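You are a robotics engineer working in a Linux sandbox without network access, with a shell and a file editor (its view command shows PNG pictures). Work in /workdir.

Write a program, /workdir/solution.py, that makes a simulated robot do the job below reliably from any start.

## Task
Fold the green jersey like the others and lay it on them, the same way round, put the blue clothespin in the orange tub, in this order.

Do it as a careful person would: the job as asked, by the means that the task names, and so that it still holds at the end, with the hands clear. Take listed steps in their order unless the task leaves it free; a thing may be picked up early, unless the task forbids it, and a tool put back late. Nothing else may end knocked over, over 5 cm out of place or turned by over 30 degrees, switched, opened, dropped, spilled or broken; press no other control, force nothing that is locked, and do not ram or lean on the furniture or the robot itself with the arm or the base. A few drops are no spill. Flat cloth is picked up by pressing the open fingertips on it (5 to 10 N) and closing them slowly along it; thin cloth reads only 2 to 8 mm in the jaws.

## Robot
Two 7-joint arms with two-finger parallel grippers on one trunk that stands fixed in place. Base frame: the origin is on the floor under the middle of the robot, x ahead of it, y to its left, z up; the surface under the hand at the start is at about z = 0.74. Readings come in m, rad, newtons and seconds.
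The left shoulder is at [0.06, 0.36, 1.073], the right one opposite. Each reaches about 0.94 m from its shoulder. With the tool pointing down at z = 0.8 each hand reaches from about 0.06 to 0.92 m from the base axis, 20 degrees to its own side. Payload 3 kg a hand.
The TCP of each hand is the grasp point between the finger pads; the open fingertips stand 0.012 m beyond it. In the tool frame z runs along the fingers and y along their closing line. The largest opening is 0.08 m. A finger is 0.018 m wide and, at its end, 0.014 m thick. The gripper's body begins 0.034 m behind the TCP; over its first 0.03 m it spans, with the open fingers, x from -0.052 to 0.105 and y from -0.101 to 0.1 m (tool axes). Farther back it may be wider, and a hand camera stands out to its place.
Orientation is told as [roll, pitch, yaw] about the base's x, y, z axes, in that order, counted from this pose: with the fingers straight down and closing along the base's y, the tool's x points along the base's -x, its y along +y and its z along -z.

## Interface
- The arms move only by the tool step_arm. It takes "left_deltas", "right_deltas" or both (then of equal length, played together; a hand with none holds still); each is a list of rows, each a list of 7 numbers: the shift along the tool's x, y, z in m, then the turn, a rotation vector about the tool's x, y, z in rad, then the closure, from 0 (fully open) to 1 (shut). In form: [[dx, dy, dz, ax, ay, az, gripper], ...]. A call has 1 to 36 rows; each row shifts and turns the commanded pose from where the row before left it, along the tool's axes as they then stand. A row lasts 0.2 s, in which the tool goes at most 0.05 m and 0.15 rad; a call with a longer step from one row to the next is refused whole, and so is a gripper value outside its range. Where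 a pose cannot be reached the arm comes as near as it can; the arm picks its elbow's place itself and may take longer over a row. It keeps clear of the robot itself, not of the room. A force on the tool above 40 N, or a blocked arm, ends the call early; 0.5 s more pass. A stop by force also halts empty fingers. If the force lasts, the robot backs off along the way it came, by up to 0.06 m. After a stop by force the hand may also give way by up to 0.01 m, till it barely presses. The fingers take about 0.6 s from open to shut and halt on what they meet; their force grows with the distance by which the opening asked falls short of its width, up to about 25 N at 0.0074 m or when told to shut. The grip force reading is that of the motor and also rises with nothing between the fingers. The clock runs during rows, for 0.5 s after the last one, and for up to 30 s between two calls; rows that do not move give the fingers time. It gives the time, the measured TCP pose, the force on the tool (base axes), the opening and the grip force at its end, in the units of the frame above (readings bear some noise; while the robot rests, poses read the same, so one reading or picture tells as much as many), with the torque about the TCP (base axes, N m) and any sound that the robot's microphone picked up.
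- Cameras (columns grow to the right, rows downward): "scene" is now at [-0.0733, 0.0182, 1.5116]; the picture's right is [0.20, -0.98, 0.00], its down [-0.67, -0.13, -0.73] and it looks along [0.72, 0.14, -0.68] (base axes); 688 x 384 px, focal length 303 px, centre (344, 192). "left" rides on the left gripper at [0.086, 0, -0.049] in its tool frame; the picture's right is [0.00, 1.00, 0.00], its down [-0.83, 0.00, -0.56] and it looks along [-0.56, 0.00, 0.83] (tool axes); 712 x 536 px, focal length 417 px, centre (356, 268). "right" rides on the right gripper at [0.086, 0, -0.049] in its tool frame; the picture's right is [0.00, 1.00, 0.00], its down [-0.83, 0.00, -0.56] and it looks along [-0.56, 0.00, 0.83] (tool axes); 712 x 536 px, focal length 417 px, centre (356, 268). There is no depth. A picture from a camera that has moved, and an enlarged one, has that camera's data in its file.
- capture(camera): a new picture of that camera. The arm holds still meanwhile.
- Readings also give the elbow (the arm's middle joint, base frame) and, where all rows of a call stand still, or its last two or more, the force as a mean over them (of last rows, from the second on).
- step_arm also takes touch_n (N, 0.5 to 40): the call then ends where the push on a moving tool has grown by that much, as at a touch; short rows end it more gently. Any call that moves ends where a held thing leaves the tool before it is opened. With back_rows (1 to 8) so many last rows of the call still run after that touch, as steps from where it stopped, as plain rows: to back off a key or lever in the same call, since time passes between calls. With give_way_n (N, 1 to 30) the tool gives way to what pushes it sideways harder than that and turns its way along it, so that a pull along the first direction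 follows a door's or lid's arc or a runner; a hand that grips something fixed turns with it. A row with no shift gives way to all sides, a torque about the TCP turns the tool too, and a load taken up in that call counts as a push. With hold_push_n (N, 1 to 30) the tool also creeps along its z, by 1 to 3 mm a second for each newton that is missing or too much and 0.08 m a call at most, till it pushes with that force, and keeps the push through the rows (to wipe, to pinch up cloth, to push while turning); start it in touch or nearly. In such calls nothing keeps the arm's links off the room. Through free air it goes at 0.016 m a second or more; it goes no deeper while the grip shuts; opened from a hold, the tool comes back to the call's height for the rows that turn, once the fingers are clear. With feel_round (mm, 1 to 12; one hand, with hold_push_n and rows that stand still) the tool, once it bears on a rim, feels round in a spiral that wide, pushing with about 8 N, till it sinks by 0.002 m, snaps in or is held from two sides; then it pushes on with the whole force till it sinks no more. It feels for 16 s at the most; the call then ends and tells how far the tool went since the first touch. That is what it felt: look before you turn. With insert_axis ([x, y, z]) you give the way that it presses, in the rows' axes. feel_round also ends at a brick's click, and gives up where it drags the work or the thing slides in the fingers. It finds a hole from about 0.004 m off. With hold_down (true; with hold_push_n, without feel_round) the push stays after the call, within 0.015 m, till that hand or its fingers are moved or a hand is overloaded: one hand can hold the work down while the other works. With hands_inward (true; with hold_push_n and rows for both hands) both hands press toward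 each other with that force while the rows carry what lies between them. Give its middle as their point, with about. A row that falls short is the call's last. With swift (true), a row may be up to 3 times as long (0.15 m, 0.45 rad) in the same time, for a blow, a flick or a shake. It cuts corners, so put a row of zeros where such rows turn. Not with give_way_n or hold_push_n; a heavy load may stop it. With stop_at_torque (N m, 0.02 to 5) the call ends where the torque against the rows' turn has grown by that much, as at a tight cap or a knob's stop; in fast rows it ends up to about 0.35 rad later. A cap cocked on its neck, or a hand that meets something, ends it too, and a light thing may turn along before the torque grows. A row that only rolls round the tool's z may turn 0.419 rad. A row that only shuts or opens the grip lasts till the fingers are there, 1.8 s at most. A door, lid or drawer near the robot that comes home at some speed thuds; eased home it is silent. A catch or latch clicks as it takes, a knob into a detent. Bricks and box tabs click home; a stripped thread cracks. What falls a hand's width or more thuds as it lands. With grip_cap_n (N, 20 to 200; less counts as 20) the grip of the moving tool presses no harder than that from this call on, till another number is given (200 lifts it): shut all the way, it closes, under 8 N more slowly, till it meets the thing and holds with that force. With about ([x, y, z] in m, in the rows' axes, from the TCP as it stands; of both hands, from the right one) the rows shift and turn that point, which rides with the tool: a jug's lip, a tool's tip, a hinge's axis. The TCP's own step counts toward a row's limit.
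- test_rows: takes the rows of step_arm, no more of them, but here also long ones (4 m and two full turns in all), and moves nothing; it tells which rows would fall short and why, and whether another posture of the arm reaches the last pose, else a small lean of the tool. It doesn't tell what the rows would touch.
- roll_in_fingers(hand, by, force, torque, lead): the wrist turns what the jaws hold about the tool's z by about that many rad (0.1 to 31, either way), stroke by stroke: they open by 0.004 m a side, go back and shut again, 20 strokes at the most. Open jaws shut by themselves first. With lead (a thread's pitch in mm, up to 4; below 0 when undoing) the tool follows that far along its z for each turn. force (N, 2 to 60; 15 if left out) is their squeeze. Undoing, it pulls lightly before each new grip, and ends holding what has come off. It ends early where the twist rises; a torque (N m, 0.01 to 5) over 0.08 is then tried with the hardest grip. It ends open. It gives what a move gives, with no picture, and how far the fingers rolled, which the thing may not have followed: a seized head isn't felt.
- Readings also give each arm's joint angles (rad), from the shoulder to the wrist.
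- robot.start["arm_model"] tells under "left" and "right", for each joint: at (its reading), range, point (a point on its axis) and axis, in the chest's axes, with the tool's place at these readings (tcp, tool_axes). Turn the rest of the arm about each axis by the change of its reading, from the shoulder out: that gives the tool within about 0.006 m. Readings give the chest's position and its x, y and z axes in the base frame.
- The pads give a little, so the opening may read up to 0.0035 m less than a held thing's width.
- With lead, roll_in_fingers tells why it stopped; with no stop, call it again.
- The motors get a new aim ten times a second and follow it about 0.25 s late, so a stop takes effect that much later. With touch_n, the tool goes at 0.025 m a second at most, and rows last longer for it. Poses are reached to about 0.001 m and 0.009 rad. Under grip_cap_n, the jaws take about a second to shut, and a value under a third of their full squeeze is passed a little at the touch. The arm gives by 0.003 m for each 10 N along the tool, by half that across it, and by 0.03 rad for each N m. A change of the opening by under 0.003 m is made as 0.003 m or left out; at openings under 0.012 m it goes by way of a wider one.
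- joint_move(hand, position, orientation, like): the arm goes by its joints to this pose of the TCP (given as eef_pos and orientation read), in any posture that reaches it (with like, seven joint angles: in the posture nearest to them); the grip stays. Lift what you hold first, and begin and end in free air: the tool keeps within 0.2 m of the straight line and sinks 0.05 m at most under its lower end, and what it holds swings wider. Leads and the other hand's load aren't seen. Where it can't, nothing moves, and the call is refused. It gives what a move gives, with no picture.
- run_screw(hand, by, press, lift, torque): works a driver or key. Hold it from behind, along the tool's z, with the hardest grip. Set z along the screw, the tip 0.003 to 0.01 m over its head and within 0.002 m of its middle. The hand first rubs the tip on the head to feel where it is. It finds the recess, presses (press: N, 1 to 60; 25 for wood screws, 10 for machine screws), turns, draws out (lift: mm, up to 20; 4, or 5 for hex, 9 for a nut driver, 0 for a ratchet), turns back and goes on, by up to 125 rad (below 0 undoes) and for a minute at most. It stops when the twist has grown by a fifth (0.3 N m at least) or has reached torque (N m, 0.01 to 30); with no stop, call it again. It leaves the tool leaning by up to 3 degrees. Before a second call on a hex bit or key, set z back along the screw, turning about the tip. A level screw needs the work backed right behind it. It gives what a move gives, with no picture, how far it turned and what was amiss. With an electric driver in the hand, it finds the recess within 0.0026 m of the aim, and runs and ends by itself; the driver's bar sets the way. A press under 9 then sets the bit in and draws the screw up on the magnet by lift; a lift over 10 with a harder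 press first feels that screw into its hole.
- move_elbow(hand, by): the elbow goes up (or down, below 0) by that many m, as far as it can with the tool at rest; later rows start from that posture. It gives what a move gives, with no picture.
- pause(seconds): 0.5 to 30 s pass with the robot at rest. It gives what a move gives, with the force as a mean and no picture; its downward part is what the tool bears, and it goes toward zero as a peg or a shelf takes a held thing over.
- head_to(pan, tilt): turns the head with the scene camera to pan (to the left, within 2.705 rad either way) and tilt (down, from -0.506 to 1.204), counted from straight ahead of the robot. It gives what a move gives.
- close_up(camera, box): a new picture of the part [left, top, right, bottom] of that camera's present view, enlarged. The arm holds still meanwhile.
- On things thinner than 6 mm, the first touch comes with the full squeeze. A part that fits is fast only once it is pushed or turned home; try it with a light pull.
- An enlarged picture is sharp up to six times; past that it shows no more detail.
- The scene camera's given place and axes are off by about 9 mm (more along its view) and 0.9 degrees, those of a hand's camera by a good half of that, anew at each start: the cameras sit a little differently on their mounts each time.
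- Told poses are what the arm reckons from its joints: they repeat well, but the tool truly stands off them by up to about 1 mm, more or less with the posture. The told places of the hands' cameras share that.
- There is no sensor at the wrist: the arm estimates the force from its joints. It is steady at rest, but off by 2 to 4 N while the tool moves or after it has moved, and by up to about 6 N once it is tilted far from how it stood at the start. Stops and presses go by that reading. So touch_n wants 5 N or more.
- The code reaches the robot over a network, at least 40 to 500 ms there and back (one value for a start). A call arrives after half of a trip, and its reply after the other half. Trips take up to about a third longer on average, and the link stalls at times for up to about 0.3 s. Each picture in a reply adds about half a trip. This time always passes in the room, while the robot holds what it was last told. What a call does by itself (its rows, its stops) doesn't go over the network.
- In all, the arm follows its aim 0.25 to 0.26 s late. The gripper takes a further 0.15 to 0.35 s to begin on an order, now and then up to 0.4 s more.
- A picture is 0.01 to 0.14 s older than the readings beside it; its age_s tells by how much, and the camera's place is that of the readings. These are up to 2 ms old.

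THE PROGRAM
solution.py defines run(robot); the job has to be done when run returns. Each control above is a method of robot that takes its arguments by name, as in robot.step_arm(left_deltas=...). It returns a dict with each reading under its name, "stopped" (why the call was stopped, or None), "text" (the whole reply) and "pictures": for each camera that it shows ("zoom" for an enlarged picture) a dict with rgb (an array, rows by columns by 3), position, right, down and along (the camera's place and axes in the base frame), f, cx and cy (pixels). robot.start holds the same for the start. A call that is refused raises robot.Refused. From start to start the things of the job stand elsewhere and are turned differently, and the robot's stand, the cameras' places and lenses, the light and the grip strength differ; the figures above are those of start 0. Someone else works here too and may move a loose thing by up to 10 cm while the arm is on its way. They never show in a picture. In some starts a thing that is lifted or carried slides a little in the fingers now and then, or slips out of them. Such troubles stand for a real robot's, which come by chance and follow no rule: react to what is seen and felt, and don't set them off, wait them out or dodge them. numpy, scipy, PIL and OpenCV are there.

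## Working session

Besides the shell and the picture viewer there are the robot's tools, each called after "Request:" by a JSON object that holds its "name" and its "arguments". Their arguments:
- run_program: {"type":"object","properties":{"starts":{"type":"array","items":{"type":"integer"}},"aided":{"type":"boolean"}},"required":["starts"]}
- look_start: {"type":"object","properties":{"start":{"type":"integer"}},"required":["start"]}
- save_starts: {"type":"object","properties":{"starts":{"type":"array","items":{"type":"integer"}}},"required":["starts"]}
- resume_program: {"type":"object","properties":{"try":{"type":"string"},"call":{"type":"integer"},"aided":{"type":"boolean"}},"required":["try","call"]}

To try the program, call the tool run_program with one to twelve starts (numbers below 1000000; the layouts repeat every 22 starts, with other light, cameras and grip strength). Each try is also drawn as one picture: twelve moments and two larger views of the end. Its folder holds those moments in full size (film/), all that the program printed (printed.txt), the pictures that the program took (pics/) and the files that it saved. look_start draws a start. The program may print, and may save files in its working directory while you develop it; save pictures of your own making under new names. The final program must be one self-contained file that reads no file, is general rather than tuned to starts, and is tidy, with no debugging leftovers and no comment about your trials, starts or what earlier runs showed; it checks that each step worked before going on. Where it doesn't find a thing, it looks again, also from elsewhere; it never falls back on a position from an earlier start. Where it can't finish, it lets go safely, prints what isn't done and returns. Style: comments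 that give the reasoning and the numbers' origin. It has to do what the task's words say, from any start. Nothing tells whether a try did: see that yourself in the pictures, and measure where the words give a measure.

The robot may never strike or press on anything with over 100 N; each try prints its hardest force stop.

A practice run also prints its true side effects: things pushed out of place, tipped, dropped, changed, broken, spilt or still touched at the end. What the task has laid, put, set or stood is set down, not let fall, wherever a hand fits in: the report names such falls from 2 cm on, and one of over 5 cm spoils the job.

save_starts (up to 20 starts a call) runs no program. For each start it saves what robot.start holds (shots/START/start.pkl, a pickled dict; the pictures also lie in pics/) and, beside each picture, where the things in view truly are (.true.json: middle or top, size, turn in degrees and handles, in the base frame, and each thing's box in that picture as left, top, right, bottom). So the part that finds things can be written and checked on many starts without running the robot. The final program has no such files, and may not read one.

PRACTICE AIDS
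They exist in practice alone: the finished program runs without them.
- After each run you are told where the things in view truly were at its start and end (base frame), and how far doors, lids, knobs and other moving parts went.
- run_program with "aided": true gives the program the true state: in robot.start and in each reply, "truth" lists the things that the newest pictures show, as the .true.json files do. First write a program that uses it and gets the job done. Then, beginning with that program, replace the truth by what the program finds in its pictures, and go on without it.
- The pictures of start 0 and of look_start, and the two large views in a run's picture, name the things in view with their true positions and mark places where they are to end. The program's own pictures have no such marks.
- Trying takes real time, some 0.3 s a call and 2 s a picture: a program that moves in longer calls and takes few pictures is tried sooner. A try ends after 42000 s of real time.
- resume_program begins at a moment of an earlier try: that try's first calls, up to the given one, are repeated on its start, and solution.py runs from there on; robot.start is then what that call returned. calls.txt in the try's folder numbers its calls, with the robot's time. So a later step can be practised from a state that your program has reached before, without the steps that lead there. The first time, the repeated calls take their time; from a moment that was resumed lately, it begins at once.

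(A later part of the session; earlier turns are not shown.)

View /workdir/view/a.png

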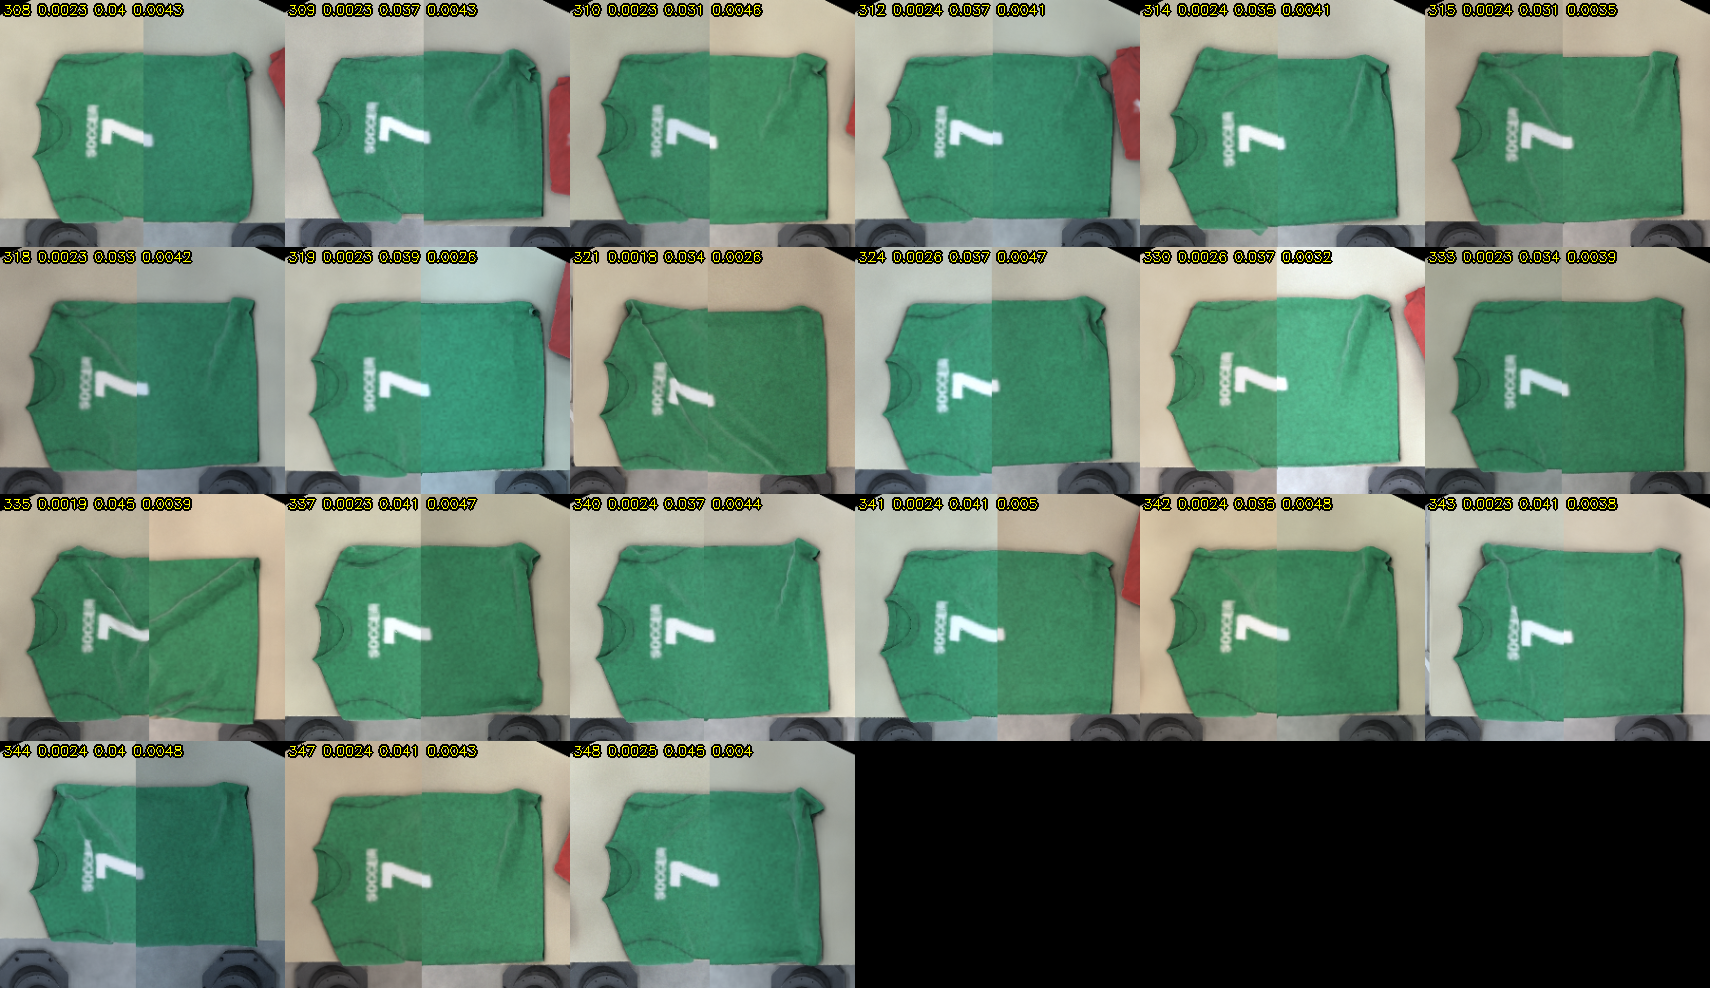

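```bash
cd /workdir && wc -l src/*.py && cat src/a_base.py
```

```text
  549 src/a_base.py
  860 src/b_job.py
   65 src/c_dev.py
   11 src/d_air.py
  117 src/e_var.py
   73 src/f_two.py
   33 src/g_dev.py
   15 src/h_probe.py
   21 src/p_arms.py
    7 src/x.py
 1751 total
"""Fold the green jersey, lay it on the pile, then put the blue clothespin in the orange tub.

The jersey is hung up by a tip, spread by two corners and laid flat across the table, collar to
the left. Both sides are folded onto its back and the collar is folded down to the hem. Only the
right hand reaches the pile, and a bundle that hangs from one hand falls into pleats, so the
bundle is slid up onto the pile. Every step is planned from a new picture and checked by the
next one. Lengths are in m and angles in degrees, in the base frame.
"""
from collections import namedtuple
from contextlib import suppress
from itertools import zip_longest

import cv2
import numpy as np
from scipy.optimize import least_squares
from scipy.spatial import cKDTree
from scipy.spatial.transform import Rotation

HANDS = ('left', 'right')
SIDE = {'left': 1, 'right': -1}

# From the robot's description.
TABLE = 0.74
SHOULDER = {hand: np.array([0.06, 0.36 * SIDE[hand], 1.073]) for hand in HANDS}
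DOWN = np.diag([-1.0, 1.0, -1.0])       # the tool's axes at orientation zero
OPEN = 0.08
ROW_SHIFT, ROW_TURN, MOST_ROWS = 0.048, 0.145, 36

# Measured on the things themselves.
PILE_TOP = TABLE + 0.041
HEAP_TOP = TABLE + 0.08
TUB_SIZE, TUB_TOP, TUB_WALL = (0.125, 0.100), TABLE + 0.04, 0.007
PIN_SIZE, PIN_TOP = (0.076, 0.018), TABLE + 0.016
# One half of the flat jersey's outline, as (across, from the hem up).
HEM_CORNER, ARMPIT = (0.172, 0.0), (0.178, 0.27)
CUFF_LOW, CUFF_TOP = (0.222, 0.262), (0.277, 0.343)
SEAM, COLLAR, NECK = (0.16, 0.433), (0.06, 0.478), (0.0, 0.46)
SHOULDER_HOLD = (0.172, 0.424)          # where the line of the side seam meets the shoulder


class Setback(Exception):
    """A step did not give what it should."""


def require(condition, complaint):
    if not condition:
        raise Setback(complaint)


# ---------------------------------------------------------------------------- plane geometry

def heading(degrees):
    return np.array([np.cos(np.radians(degrees)), np.sin(np.radians(degrees))])


def angle(vector):
    return np.degrees(np.arctan2(vector[1], vector[0]))


def wrap(degrees, middle=0.0, period=360.0):
    return (degrees - middle + period / 2) % period - period / 2 + middle


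def distance(a, b):
    return np.linalg.norm(np.subtract(a, b), axis=-1)


def polyline(corners, spacing=0.004):
    corners = np.asarray(corners, float)
    return np.concatenate([np.linspace(a, b, int(distance(a, b) / spacing) + 2)
                           for a, b in zip(corners, corners[1:])])


def mirrored(point):
    return -point[0], point[1]


class Frame:
    """Axes on the table: v runs along the heading yaw, u to the right of it."""

    def __init__(self, origin, yaw, size=None):
        self.origin, self.yaw, self.size = np.array(origin, float), float(yaw), size
        self.axes = np.array([heading(yaw - 90), heading(yaw)])

    def world(self, uv):
        return self.origin + np.asarray(uv, float) @ self.axes

    def local(self, xy):
        return (np.asarray(xy, float) - self.origin) @ self.axes.T

    def corners(self):
        return self.world(np.array([[-1, -1], [1, -1], [1, 1], [-1, 1]]) * self.size / 2)

    def clearance(self, xy):
        """How far points lie outside the rectangle of this size about the origin."""
        return np.linalg.norm(np.maximum(abs(self.local(xy)) - self.size / 2, 0), axis=-1)


def rectangle(points):
    """The smallest rectangle round the points, with v along its longer sides."""
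    middle, (a, b), yaw = cv2.minAreaRect(np.float32(points) * 1000)
    return Frame(np.array(middle) / 1000, yaw if a > b else yaw + 90, np.sort([a, b]) / 1000)


# ---------------------------------------------------------------------------- the arms

def posture(yaw, tilt=0.0, toward=None):
    """The tool turned by yaw about the vertical, then leaning by tilt toward a heading.

    The jaws close square to the heading yaw. The camera rides behind the fingers and looks
    forward along that heading.
    """
    return np.r_[yaw, tilt * heading(yaw if toward is None else toward)]


def lean(pose):
    return Rotation.from_rotvec(np.radians([pose[2], -pose[1], 0.0]))


def tool_axes(pose):
    return (lean(pose) * Rotation.from_euler('z', pose[0], degrees=True)).as_matrix() @ DOWN


def bearing(hand, at):
    return angle(np.subtract(at[:2], SHOULDER[hand][:2]))


def middle_yaw(hand, at):
    """By the arm model the last joint turns the hand 164 degrees either way from this yaw."""
    return bearing(hand, at) - 45 * SIDE[hand]


def within_turn(hand, at, yaw):
    """The nearest yaw that keeps a little clear of the ends of the last joint."""
    return np.clip(yaw, middle_yaw(hand, at) - 159, middle_yaw(hand, at) + 159)


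def in_reach(hand, at, pose):
    """By the arm model the wrist sits 0.207 m up the tool and 0.088 m off its axis, and the
    elbow is nearly straight when the wrist is 0.70 m from the shoulder."""
    z = tool_axes(pose)[:, 2]
    back = SHOULDER[hand] - (np.asarray(at) - 0.207 * z)
    return np.hypot(back @ z, np.linalg.norm(back - (back @ z) * z) - 0.088) < 0.70


def reaching(hand, at, yaw, tilt=0.0):
    """The posture with the least lean away from the shoulder that reaches this point."""
    poses = [posture(yaw, t, bearing(hand, at)) for t in np.arange(tilt, 70, 2.0)]
    return next((pose for pose in poses if in_reach(hand, at, pose)), poses[-1])


def gripping(hand, at, yaw, slack=0.0, upright=15):
    """A posture to grip at this point with the jaws level and closing square to yaw, give or
    take slack; None where the arm is too short.

    Level jaws may lean only along their heading. Past upright degrees the camera would come down
    on the work, so the hand is then turned round.
    """
    outward = bearing(hand, at)
    yaw = wrap(yaw, outward, 180)
    for give in np.linspace(0, slack, 4):
        toward = yaw + np.clip(outward - yaw, -give, give)
        for tilt in range(0, 37 if give == slack else upright + 1, 3):
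            pose = posture(toward, tilt)
            if all(in_reach(hand, np.add(at, [0, 0, up]), pose) for up in (0, 0.05)):
                if tilt <= upright:
                    return pose
                round_about = toward - 180 * SIDE[hand]
                if within_turn(hand, at, round_about) == round_about:
                    return posture(round_about, tilt, toward)
    return None


def tip_depth(pose):
    """How far the lowest edge of the fingertips (0.018 m wide) lies under the TCP."""
    tilt = np.radians(np.hypot(*pose[1:]))
    return 0.012 * np.cos(tilt) + 0.009 * np.sin(tilt)


def body_depth(pose):
    """How far the lowest corner of the gripper's body lies under the TCP."""
    corners = np.array([[-0.052, -0.1, -0.034], [-0.052, 0.1, -0.034], [0.03, -0.1, -0.034],
                        [0.03, 0.1, -0.034], [0.105, -0.03, -0.034], [0.105, 0.03, -0.034]])
    return -(corners @ tool_axes(pose)[2]).min()


# A waypoint: place, posture, opening (None keeps each as it is) and the least number of rows.
To = namedtuple('To', 'at pose gap rows', defaults=(None, None, None, 1))


class Arms:
    def __init__(self, robot):
        self.robot = robot
        self.readings = robot.start
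        self.asked = {hand: self.gap(hand) for hand in HANDS}
        self.aim = {}       # rows count from the commanded place, which a pressing hand is not at

    def at(self, hand):
        return np.array(self.readings[hand + '_eef_pos'])

    def gap(self, hand):
        return self.readings[hand + '_finger_gap']

    def holds(self, hand):
        """Empty jaws shut to zero; a single layer of cloth keeps them 0.0015 m apart."""
        return self.asked[hand] == 0 and self.gap(hand) > 0.0008

    def pose(self, hand):
        """The present posture, with yaw counted within the range of the last joint."""
        turn = Rotation.from_euler('xyz', self.readings[hand + '_orientation'])
        z = turn.apply([0, 0, -1])
        pose = posture(0, np.degrees(np.arccos(np.clip(-z[2], -1, 1))), angle(z))
        yaw = angle((lean(pose).inv() * turn).apply([1, 0, 0]))
        pose[0] = wrap(yaw, middle_yaw(hand, self.at(hand)))
        return pose

    def rows(self, ways):
        """Rows that lead the hands, in step, through their waypoints."""
        now = {hand: np.r_[self.aim.get(hand, self.at(hand)), self.pose(hand), self.asked[hand]]
               for hand in ways}
        rows = {hand: [] for hand in ways}
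        for legs in zip_longest(*ways.values(), fillvalue=To()):
            goals, count = {}, max(leg.rows for leg in legs)
            for hand, leg in zip(ways, legs):
                goal = goals[hand] = now[hand].copy()
                for part, value in ((slice(0, 3), leg.at), (slice(3, 6), leg.pose), (6, leg.gap)):
                    if value is not None:
                        goal[part] = value
                way = Rotation.from_matrix([tool_axes(p) for p in
                                            np.linspace(now[hand][3:6], goal[3:6], 9)])
                turn = 8 * (way[:-1].inv() * way[1:]).magnitude().max()
                shift = distance(goal[:3], now[hand][:3])
                count = max(count, int(np.ceil(max(shift / ROW_SHIFT, turn / ROW_TURN))))
            for hand in ways:
                steps = np.linspace(now[hand], goals[hand], count + 1)
                for a, b in zip(steps, steps[1:]):
                    axes = tool_axes(a[3:6])
                    turn = Rotation.from_matrix(axes.T @ tool_axes(b[3:6])).as_rotvec()
                    closure = np.clip(1 - b[6] / OPEN, 0, 1)
                    rows[hand].append(np.r_[axes.T @ (b[:3] - a[:3]), turn, closure].tolist())
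            now = goals
        return rows, now

    def move(self, ways, **options):
        """Moves the hands, and checks that they arrived and still hold what they held."""
        rows, goals = self.rows(ways)
        carrying = [hand for hand in ways if self.holds(hand)
                    and all(row[6] == 1 for row in rows[hand])]
        for first in range(0, len(next(iter(rows.values()))), MOST_ROWS):
            part = {hand + '_deltas': rows[hand][first:first + MOST_ROWS] for hand in ways}
            self.readings = self.robot.step_arm(**part, **options)
            stopped, short = self.readings['stopped'], 'out of reach' in self.readings['text']
            if stopped or short:
                break
        if stopped and not carrying and 'left the tool' in stopped:
            stopped, short = None, True     # cloth sprang out of the closing jaws
        for hand, goal in goals.items():
            self.aim.pop(hand, None)
            if not (stopped or short):
                self.asked[hand] = goal[6]
                if 0.002 < self.at(hand)[2] - goal[2] and distance(self.at(hand), goal[:3]) < 0.01:
                    self.aim[hand] = goal[:3]
            elif hand not in carrying:
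                self.asked[hand] = self.gap(hand) if self.gap(hand) > 0.02 else goal[6]
        require(not stopped or 'touch_n' in options, f'a move was stopped: {stopped}')
        for hand, goal in goals.items():
            require(hand not in carrying or self.holds(hand), f'the {hand} hand lost what it held')
            require(stopped or distance(self.at(hand), goal[:3]) < 0.03,
                    f'the {hand} hand fell short of its aim')
        return stopped

    def pinch(self, spots, middle, opening=0.04, least=0.0026, thick=0.0, above=0.06):
        """Pinches up cloth at spots {hand: (xy, posture)}; gives the places of the holds.

        Fingertips aimed 0.0015 m into the table press with 8 to 10 N through the arm's give.
        Front and back of the jersey together read 0.003 m or more; a hand that reads less has
        only the upper layer and tries again, wider, harder and nearer to the cloth's middle.
        """
        holds = {}
        for again in range(4):
            ways = {}
            for hand, (xy, pose) in spots.items():
                xy = holds[hand] = xy + 0.005 * again * heading(angle(middle - xy))
                z = TABLE + thick - 0.0015 - 0.0008 * again + tip_depth(pose)
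                ways[hand] = [To([*xy, z + above], pose, opening + 0.008 * again),
                              To([*xy, z + 0.012], rows=2), To([*xy, z], rows=2)]
            self.move(ways)
            # In a call that also moves, the first slip of cloth would halt the closing.
            self.move({hand: [To(gap=0, rows=3)] for hand in spots})
            spots = {hand: spot for hand, spot in spots.items()
                     if not (self.holds(hand) and least <= self.gap(hand) < 0.013)}
            if not spots:
                return holds
            self.release(spots, above=above)
        raise Setback('the cloth could not be pinched up')

    def release(self, hands, opening=0.03, onward=(0, 0), above=0.06):
        """Opens and lifts the hands. Going onward first, the rear finger wipes flat the tab of
        cloth that stood between the jaws."""
        self.move({hand: [To(gap=opening)]
                   + [To(self.at(hand) + [*onward, 0.002], rows=2)] * any(onward)
                   + [To(self.at(hand) + [*onward, above], rows=2)] for hand in hands})

    def press(self, hand, force):
        """Lowers the hand in steps till it bears on something with this force; gives the height
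        at which it is then aimed. Arm and fingertips give 0.001 m for about 2.3 N."""
        free, aim = self.readings[hand + '_force'][2], self.at(hand)
        for _ in range(16):
            missing = force - (self.readings[hand + '_force'][2] - free)
            if missing < 2:
                return aim[2]
            self.aim[hand], aim = aim, aim - [0, 0, min(0.004, missing / 2300)]
            self.move({hand: [To(aim, rows=2)]})
            self.aim[hand] = aim
        raise Setback('there is nothing under the hand')

    def wipe(self, hand, start, end, z, pose=None, opening=None):
        """Draws the fingertips along just over the cloth, which flips a folded-back end out."""
        self.move({hand: [To([*start, z + 0.05], pose, opening), To([*start, z], rows=2),
                          To([*end, z], rows=5), To([*end, z + 0.05], rows=2)]})

    def picture(self, camera, box=None):
        if box is None:
            return dict(self.robot.capture(camera=camera)['pictures'][camera])
        return dict(self.robot.close_up(camera=camera, box=box)['pictures']['zoom'])

    def look(self, hand, xy, yaw, height=0.31):
        """A picture of a place on the table. The camera sees from straight under itself forward,
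        so the hand stops a little short of the place; it faces one that it cannot get over."""
        yaw = within_turn(hand, xy, yaw)
        at = [*(xy - 0.3 * height * heading(yaw)), TABLE + height]
        if not in_reach(hand, at, posture(yaw, 8, bearing(hand, at))):
            yaw = bearing(hand, xy)
            at[:2] = xy - 0.3 * height * heading(yaw)
        self.move({hand: [To(at, reaching(hand, at, yaw), OPEN)]})
        return self.picture(hand)

    def rest(self, hands=HANDS):
        """High and to the side, where the scene camera sees the table under the hands."""
        self.move({hand: [To([*self.at(hand)[:2], max(self.at(hand)[2], 0.92)]),
                          To([0.55, 0.40 * SIDE[hand], 1.17], posture(0), OPEN)] for hand in hands})


# ---------------------------------------------------------------------------- seeing

# Hue from, hue to, and least saturation (of 255). The bare table stays under 65.
COLOURS = {'green': (115, 180, 75), 'red': (335, 370, 80), 'orange': (8, 30, 125),
           'yellow': (32, 62, 125), 'blue': (200, 240, 95)}
# Pictures are redrawn as maps of the table: rows run toward the robot, columns to its right.
CELL, MAP_CORNER, MAP_SHAPE = 0.002, np.array([1.10, 0.80]), (370, 1000)


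def coloured(picture, colour):
    low, high, saturation = COLOURS[colour]
    hsv = cv2.cvtColor(cv2.GaussianBlur(np.ascontiguousarray(picture['rgb']), (3, 3), 0),
                       cv2.COLOR_RGB2HSV_FULL)
    return (((hsv[..., 0] * (360 / 256) - low) % 360 < high - low)
            & (hsv[..., 1] > saturation) & (hsv[..., 2] > 20))


def intrinsics(picture):
    """The matrix from directions in the base frame to homogeneous pixels."""
    f = picture['f']
    return (np.array([[f, 0, picture['cx']], [0, f, picture['cy']], [0, 0, 1]])
            @ np.array([picture['right'], picture['down'], picture['along']]))


def pixel(picture, point):
    u, v, w = intrinsics(picture) @ (np.asarray(point) - picture['position'])
    return np.array([u / w, v / w])


def sight(picture, pixels, axis, level):
    """Where the pixels' lines of sight meet the plane on which one coordinate has this level."""
    rays = np.c_[pixels, np.ones(len(pixels))] @ np.linalg.inv(intrinsics(picture)).T
    eye = np.asarray(picture['position'])
    return eye + rays * (level - eye[axis]) / rays[:, axis:axis + 1]


def redraw(picture, image, z):
    """An image from this camera as a map of the level plane at height z."""
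    corner = np.r_[MAP_CORNER, z] - picture['position']
    matrix = intrinsics(picture) @ np.c_[[0, -CELL, 0], [-CELL, 0, 0], corner]
    drawn = cv2.warpPerspective(image, matrix, MAP_SHAPE[::-1],
                                flags=cv2.INTER_LINEAR | cv2.WARP_INVERSE_MAP)
    rows, columns = np.ogrid[:MAP_SHAPE[0], :MAP_SHAPE[1]]
    drawn[matrix[2, 0] * columns + matrix[2, 1] * rows + matrix[2, 2] < 0.01] = 0
    return drawn


def footprint(picture, colour, *heights):
    """A map of where a thing of this colour stands. Seen aslant, a thick thing hides the table
    behind it; what it covers at all of its heights is its true footprint."""
    mask = np.uint8(coloured(picture, colour)) * 255
    return np.all([redraw(picture, mask, z) > 127 for z in heights], axis=0)


def places(mask):
    return MAP_CORNER - CELL * np.argwhere(mask)


def cells(xy):
    return np.clip(np.int32(np.round((MAP_CORNER - xy) / CELL)), 0, np.subtract(MAP_SHAPE, 1))


def outlines(mask):
    """The outer outlines of a map's patches, the largest first."""
    mask = cv2.morphologyEx(np.uint8(mask), cv2.MORPH_CLOSE, np.ones((3, 3)))
    mask = cv2.morphologyEx(mask, cv2.MORPH_OPEN, np.ones((3, 3)))
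    found = cv2.findContours(mask, cv2.RETR_EXTERNAL, cv2.CHAIN_APPROX_NONE)[0]
    return [MAP_CORNER - CELL * contour[:, 0, ::-1]
            for contour in sorted(found, key=cv2.contourArea, reverse=True)]


def area(outline):
    return cv2.contourArea(np.float32(outline))


def enclosed(outline):
    """The map of all that lies within an outline."""
    corners = np.ascontiguousarray(cells(outline)[:, ::-1], np.int32)
    return cv2.fillPoly(np.zeros(MAP_SHAPE, np.uint8), [corners], 1) > 0


def lettering(mask, outline):
    """The places of the white print: the holes in a jersey's patch of colour."""
    holes = np.uint8(enclosed(outline) & ~mask)
    return places(cv2.morphologyEx(holes, cv2.MORPH_OPEN, np.ones((3, 3))))


def collar_way(mask, folded):
    """Of a folded jersey's four headings, the one toward its collar: the white number lies in
    the middle of the opposite half. None where no number shows."""
    patch = np.mgrid[-0.03:0.03:0.003, -0.095:-0.03:0.003].reshape(2, -1).T
    white = {}
    for yaw in folded.yaw + np.arange(0, 360, 90):
        rows, columns = cells(Frame(folded.origin, yaw).world(patch)).T
        white[wrap(yaw)] = 1 - mask[rows, columns].mean()
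    second, most = sorted(white, key=white.get)[-2:]
    return most if white[most] > 0.1 and white[most] > 1.5 * white[second] else None


def hull(outline):
    corners = cv2.convexHull(np.float32(outline))[:, 0]
    return polyline([*corners, corners[0]], CELL)


def find_pile(picture):
    """The top jersey of the pile, with v toward its collar."""
    mask = footprint(picture, 'red', PILE_TOP - 0.005, PILE_TOP - 0.012)
    for outline in map(hull, outlines(mask)[:1]):
        pile = rectangle(outline)
        if pile.size[0] > 0.18 and pile.size[1] < 0.29 and area(outline) > 0.8 * pile.size.prod():
            yaw = collar_way(mask, pile)
            if yaw is not None:
                return squared(outline, yaw)
    return None


def find_thing(picture, colour, size, top, near, within, avoid=None):
    """The patch of this colour and about this size (length, width) that is nearest to a place.
    Gaps as wide as that between a pin's two thin legs are filled."""
    disc = cv2.getStructuringElement(cv2.MORPH_ELLIPSE, (11, 11))
    upper, lower = (cv2.morphologyEx(np.uint8(footprint(picture, colour, z)), cv2.MORPH_CLOSE, disc)
                    for z in (top, (TABLE + top) / 2))
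    found = [thing for thing in map(rectangle, outlines(upper & lower)[:12])
             if abs(thing.size[1] - size[0]) < 0.028 and abs(thing.size[0] - size[1]) < 0.022
             and distance(thing.origin, near) < within
             and (avoid is None or avoid.clearance(thing.origin) > 0.05)]
    return min(found, key=lambda thing: distance(thing.origin, near), default=None)


def table_edge(picture, start, axis, way):
    """The first sharp change of colour on the way from start along x or y, as the median over a
    band 0.5 m broad. The coloured things on the table and their shadows do not count."""
    rgb = np.ascontiguousarray(picture['rgb'])
    things = np.any([footprint(picture, colour, TABLE) for colour in ('green', 'red')], axis=0)
    bare = cv2.dilate(np.uint8(things), np.ones((17, 17))) == 0
    seen = redraw(picture, np.full_like(rgb[..., 0], 255), TABLE) == 255
    cell, half = cells(start), int(0.25 / CELL)
    band = np.s_[cell[axis]::-way, max(cell[1 - axis] - half, 0):cell[1 - axis] + half]
    image, bare, seen = (np.moveaxis(layer, axis, 0)[band] for layer in
                         (np.log(redraw(picture, rgb, TABLE) + 10.0), bare, seen))
    change = np.ma.array(np.linalg.norm(image[6:] - image[:-6], axis=2) * bare[3:-3],
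                         mask=~(seen[6:] & seen[:-6]))
    steps = np.ma.median(change, axis=1).filled(0) * (change.count(axis=1) > half)
    sharp = np.flatnonzero(steps > max(0.12, 3 * np.median(steps)))
    if not len(sharp):
        return None
    peak = steps[sharp[0]:sharp[0] + 8] ** 2
    return start[axis] + way * CELL * (3 + sharp[0] + peak @ np.arange(len(peak)) / peak.sum())


def match(shape, outline, guesses, front):
    """Lays a shape on an outline. Gives its frame and the share of it that lies within 0.01 m of
    the outline; what would hang over the table's front edge does not count."""
    tree = cKDTree(outline)

    def misses(x):
        points = Frame(x[:2], x[2] * 300).world(shape)      # a degree is worth 0.003 m
        return np.where(points[:, 0] > front + 0.008, tree.query(points)[0], 0.006)

    fits = []
    for guess in guesses:
        x = np.r_[guess.origin, guess.yaw / 300]
        for scale in (0.02, 0.005):
            x = least_squares(misses, x, loss='cauchy', f_scale=scale, diff_step=1e-3,
                              max_nfev=25).x
        frame = Frame(x[:2], x[2] * 300)
        seen = frame.world(shape)[:, 0] > front + 0.008
        fits.append((frame, np.sum(misses(x)[seen] < 0.01) / max(seen.sum(), 0.6 * len(shape))))
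    return max(fits, key=lambda fit: fit[1])


def crossings(uv, axis, level):
    """The least and greatest other coordinate where an outline crosses a line."""
    off = abs(uv[:, axis] - level)
    along = uv[off < off.min() + 0.003, 1 - axis]
    return along.min(), along.max()


def edge_line(uv, side, low, high):
    """Slope and offset of u over v along one long side of an outline."""
    v = np.linspace(low, high, 25)
    u = np.array([crossings(uv, 1, level)[side > 0] for level in v])
    slope = np.median((u[12:] - u[:13]) / (v[12:] - v[:13]))
    return slope, np.median(u - slope * v)


def collar_offset(uv, u):
    """How far the neckline, a dip between two points, lies beside u; v runs up the jersey."""
    offsets = np.arange(-0.046, 0.047, 0.002)
    left, middle, right = (np.array([crossings(uv, 0, u + point + offset)[1] for offset in offsets])
                           for point in (-COLLAR[0], 0, COLLAR[0]))
    return offsets[np.argmax(np.convolve(left + right - 2 * middle, np.ones(3), 'same'))]


def squared(outline, yaw):
    """The rectangle that an outline's four sides keep to, with v near this heading."""
    rough = rectangle(outline)
    frame = Frame(rough.origin, wrap(rough.yaw, yaw, 90))
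    slopes = [edge_line(frame.local(outline), side, -0.09, 0.08)[0] for side in (-1, 1)]
    frame = Frame(rough.origin, frame.yaw - np.degrees(np.mean(slopes)))
    uv = frame.local(outline)
    left, right = np.median([crossings(uv, 1, v) for v in np.linspace(-0.09, 0.08, 18)], axis=0)
    ends = np.array([crossings(uv, 0, u) for u in np.linspace(-0.08, 0.08, 17)])
    low, high = np.median(ends[:, 0]), np.percentile(ends[:, 1], 80)
    return Frame(frame.world(((left + right) / 2, (low + high) / 2)), frame.yaw,
                 np.array([right - left, high - low]))
```

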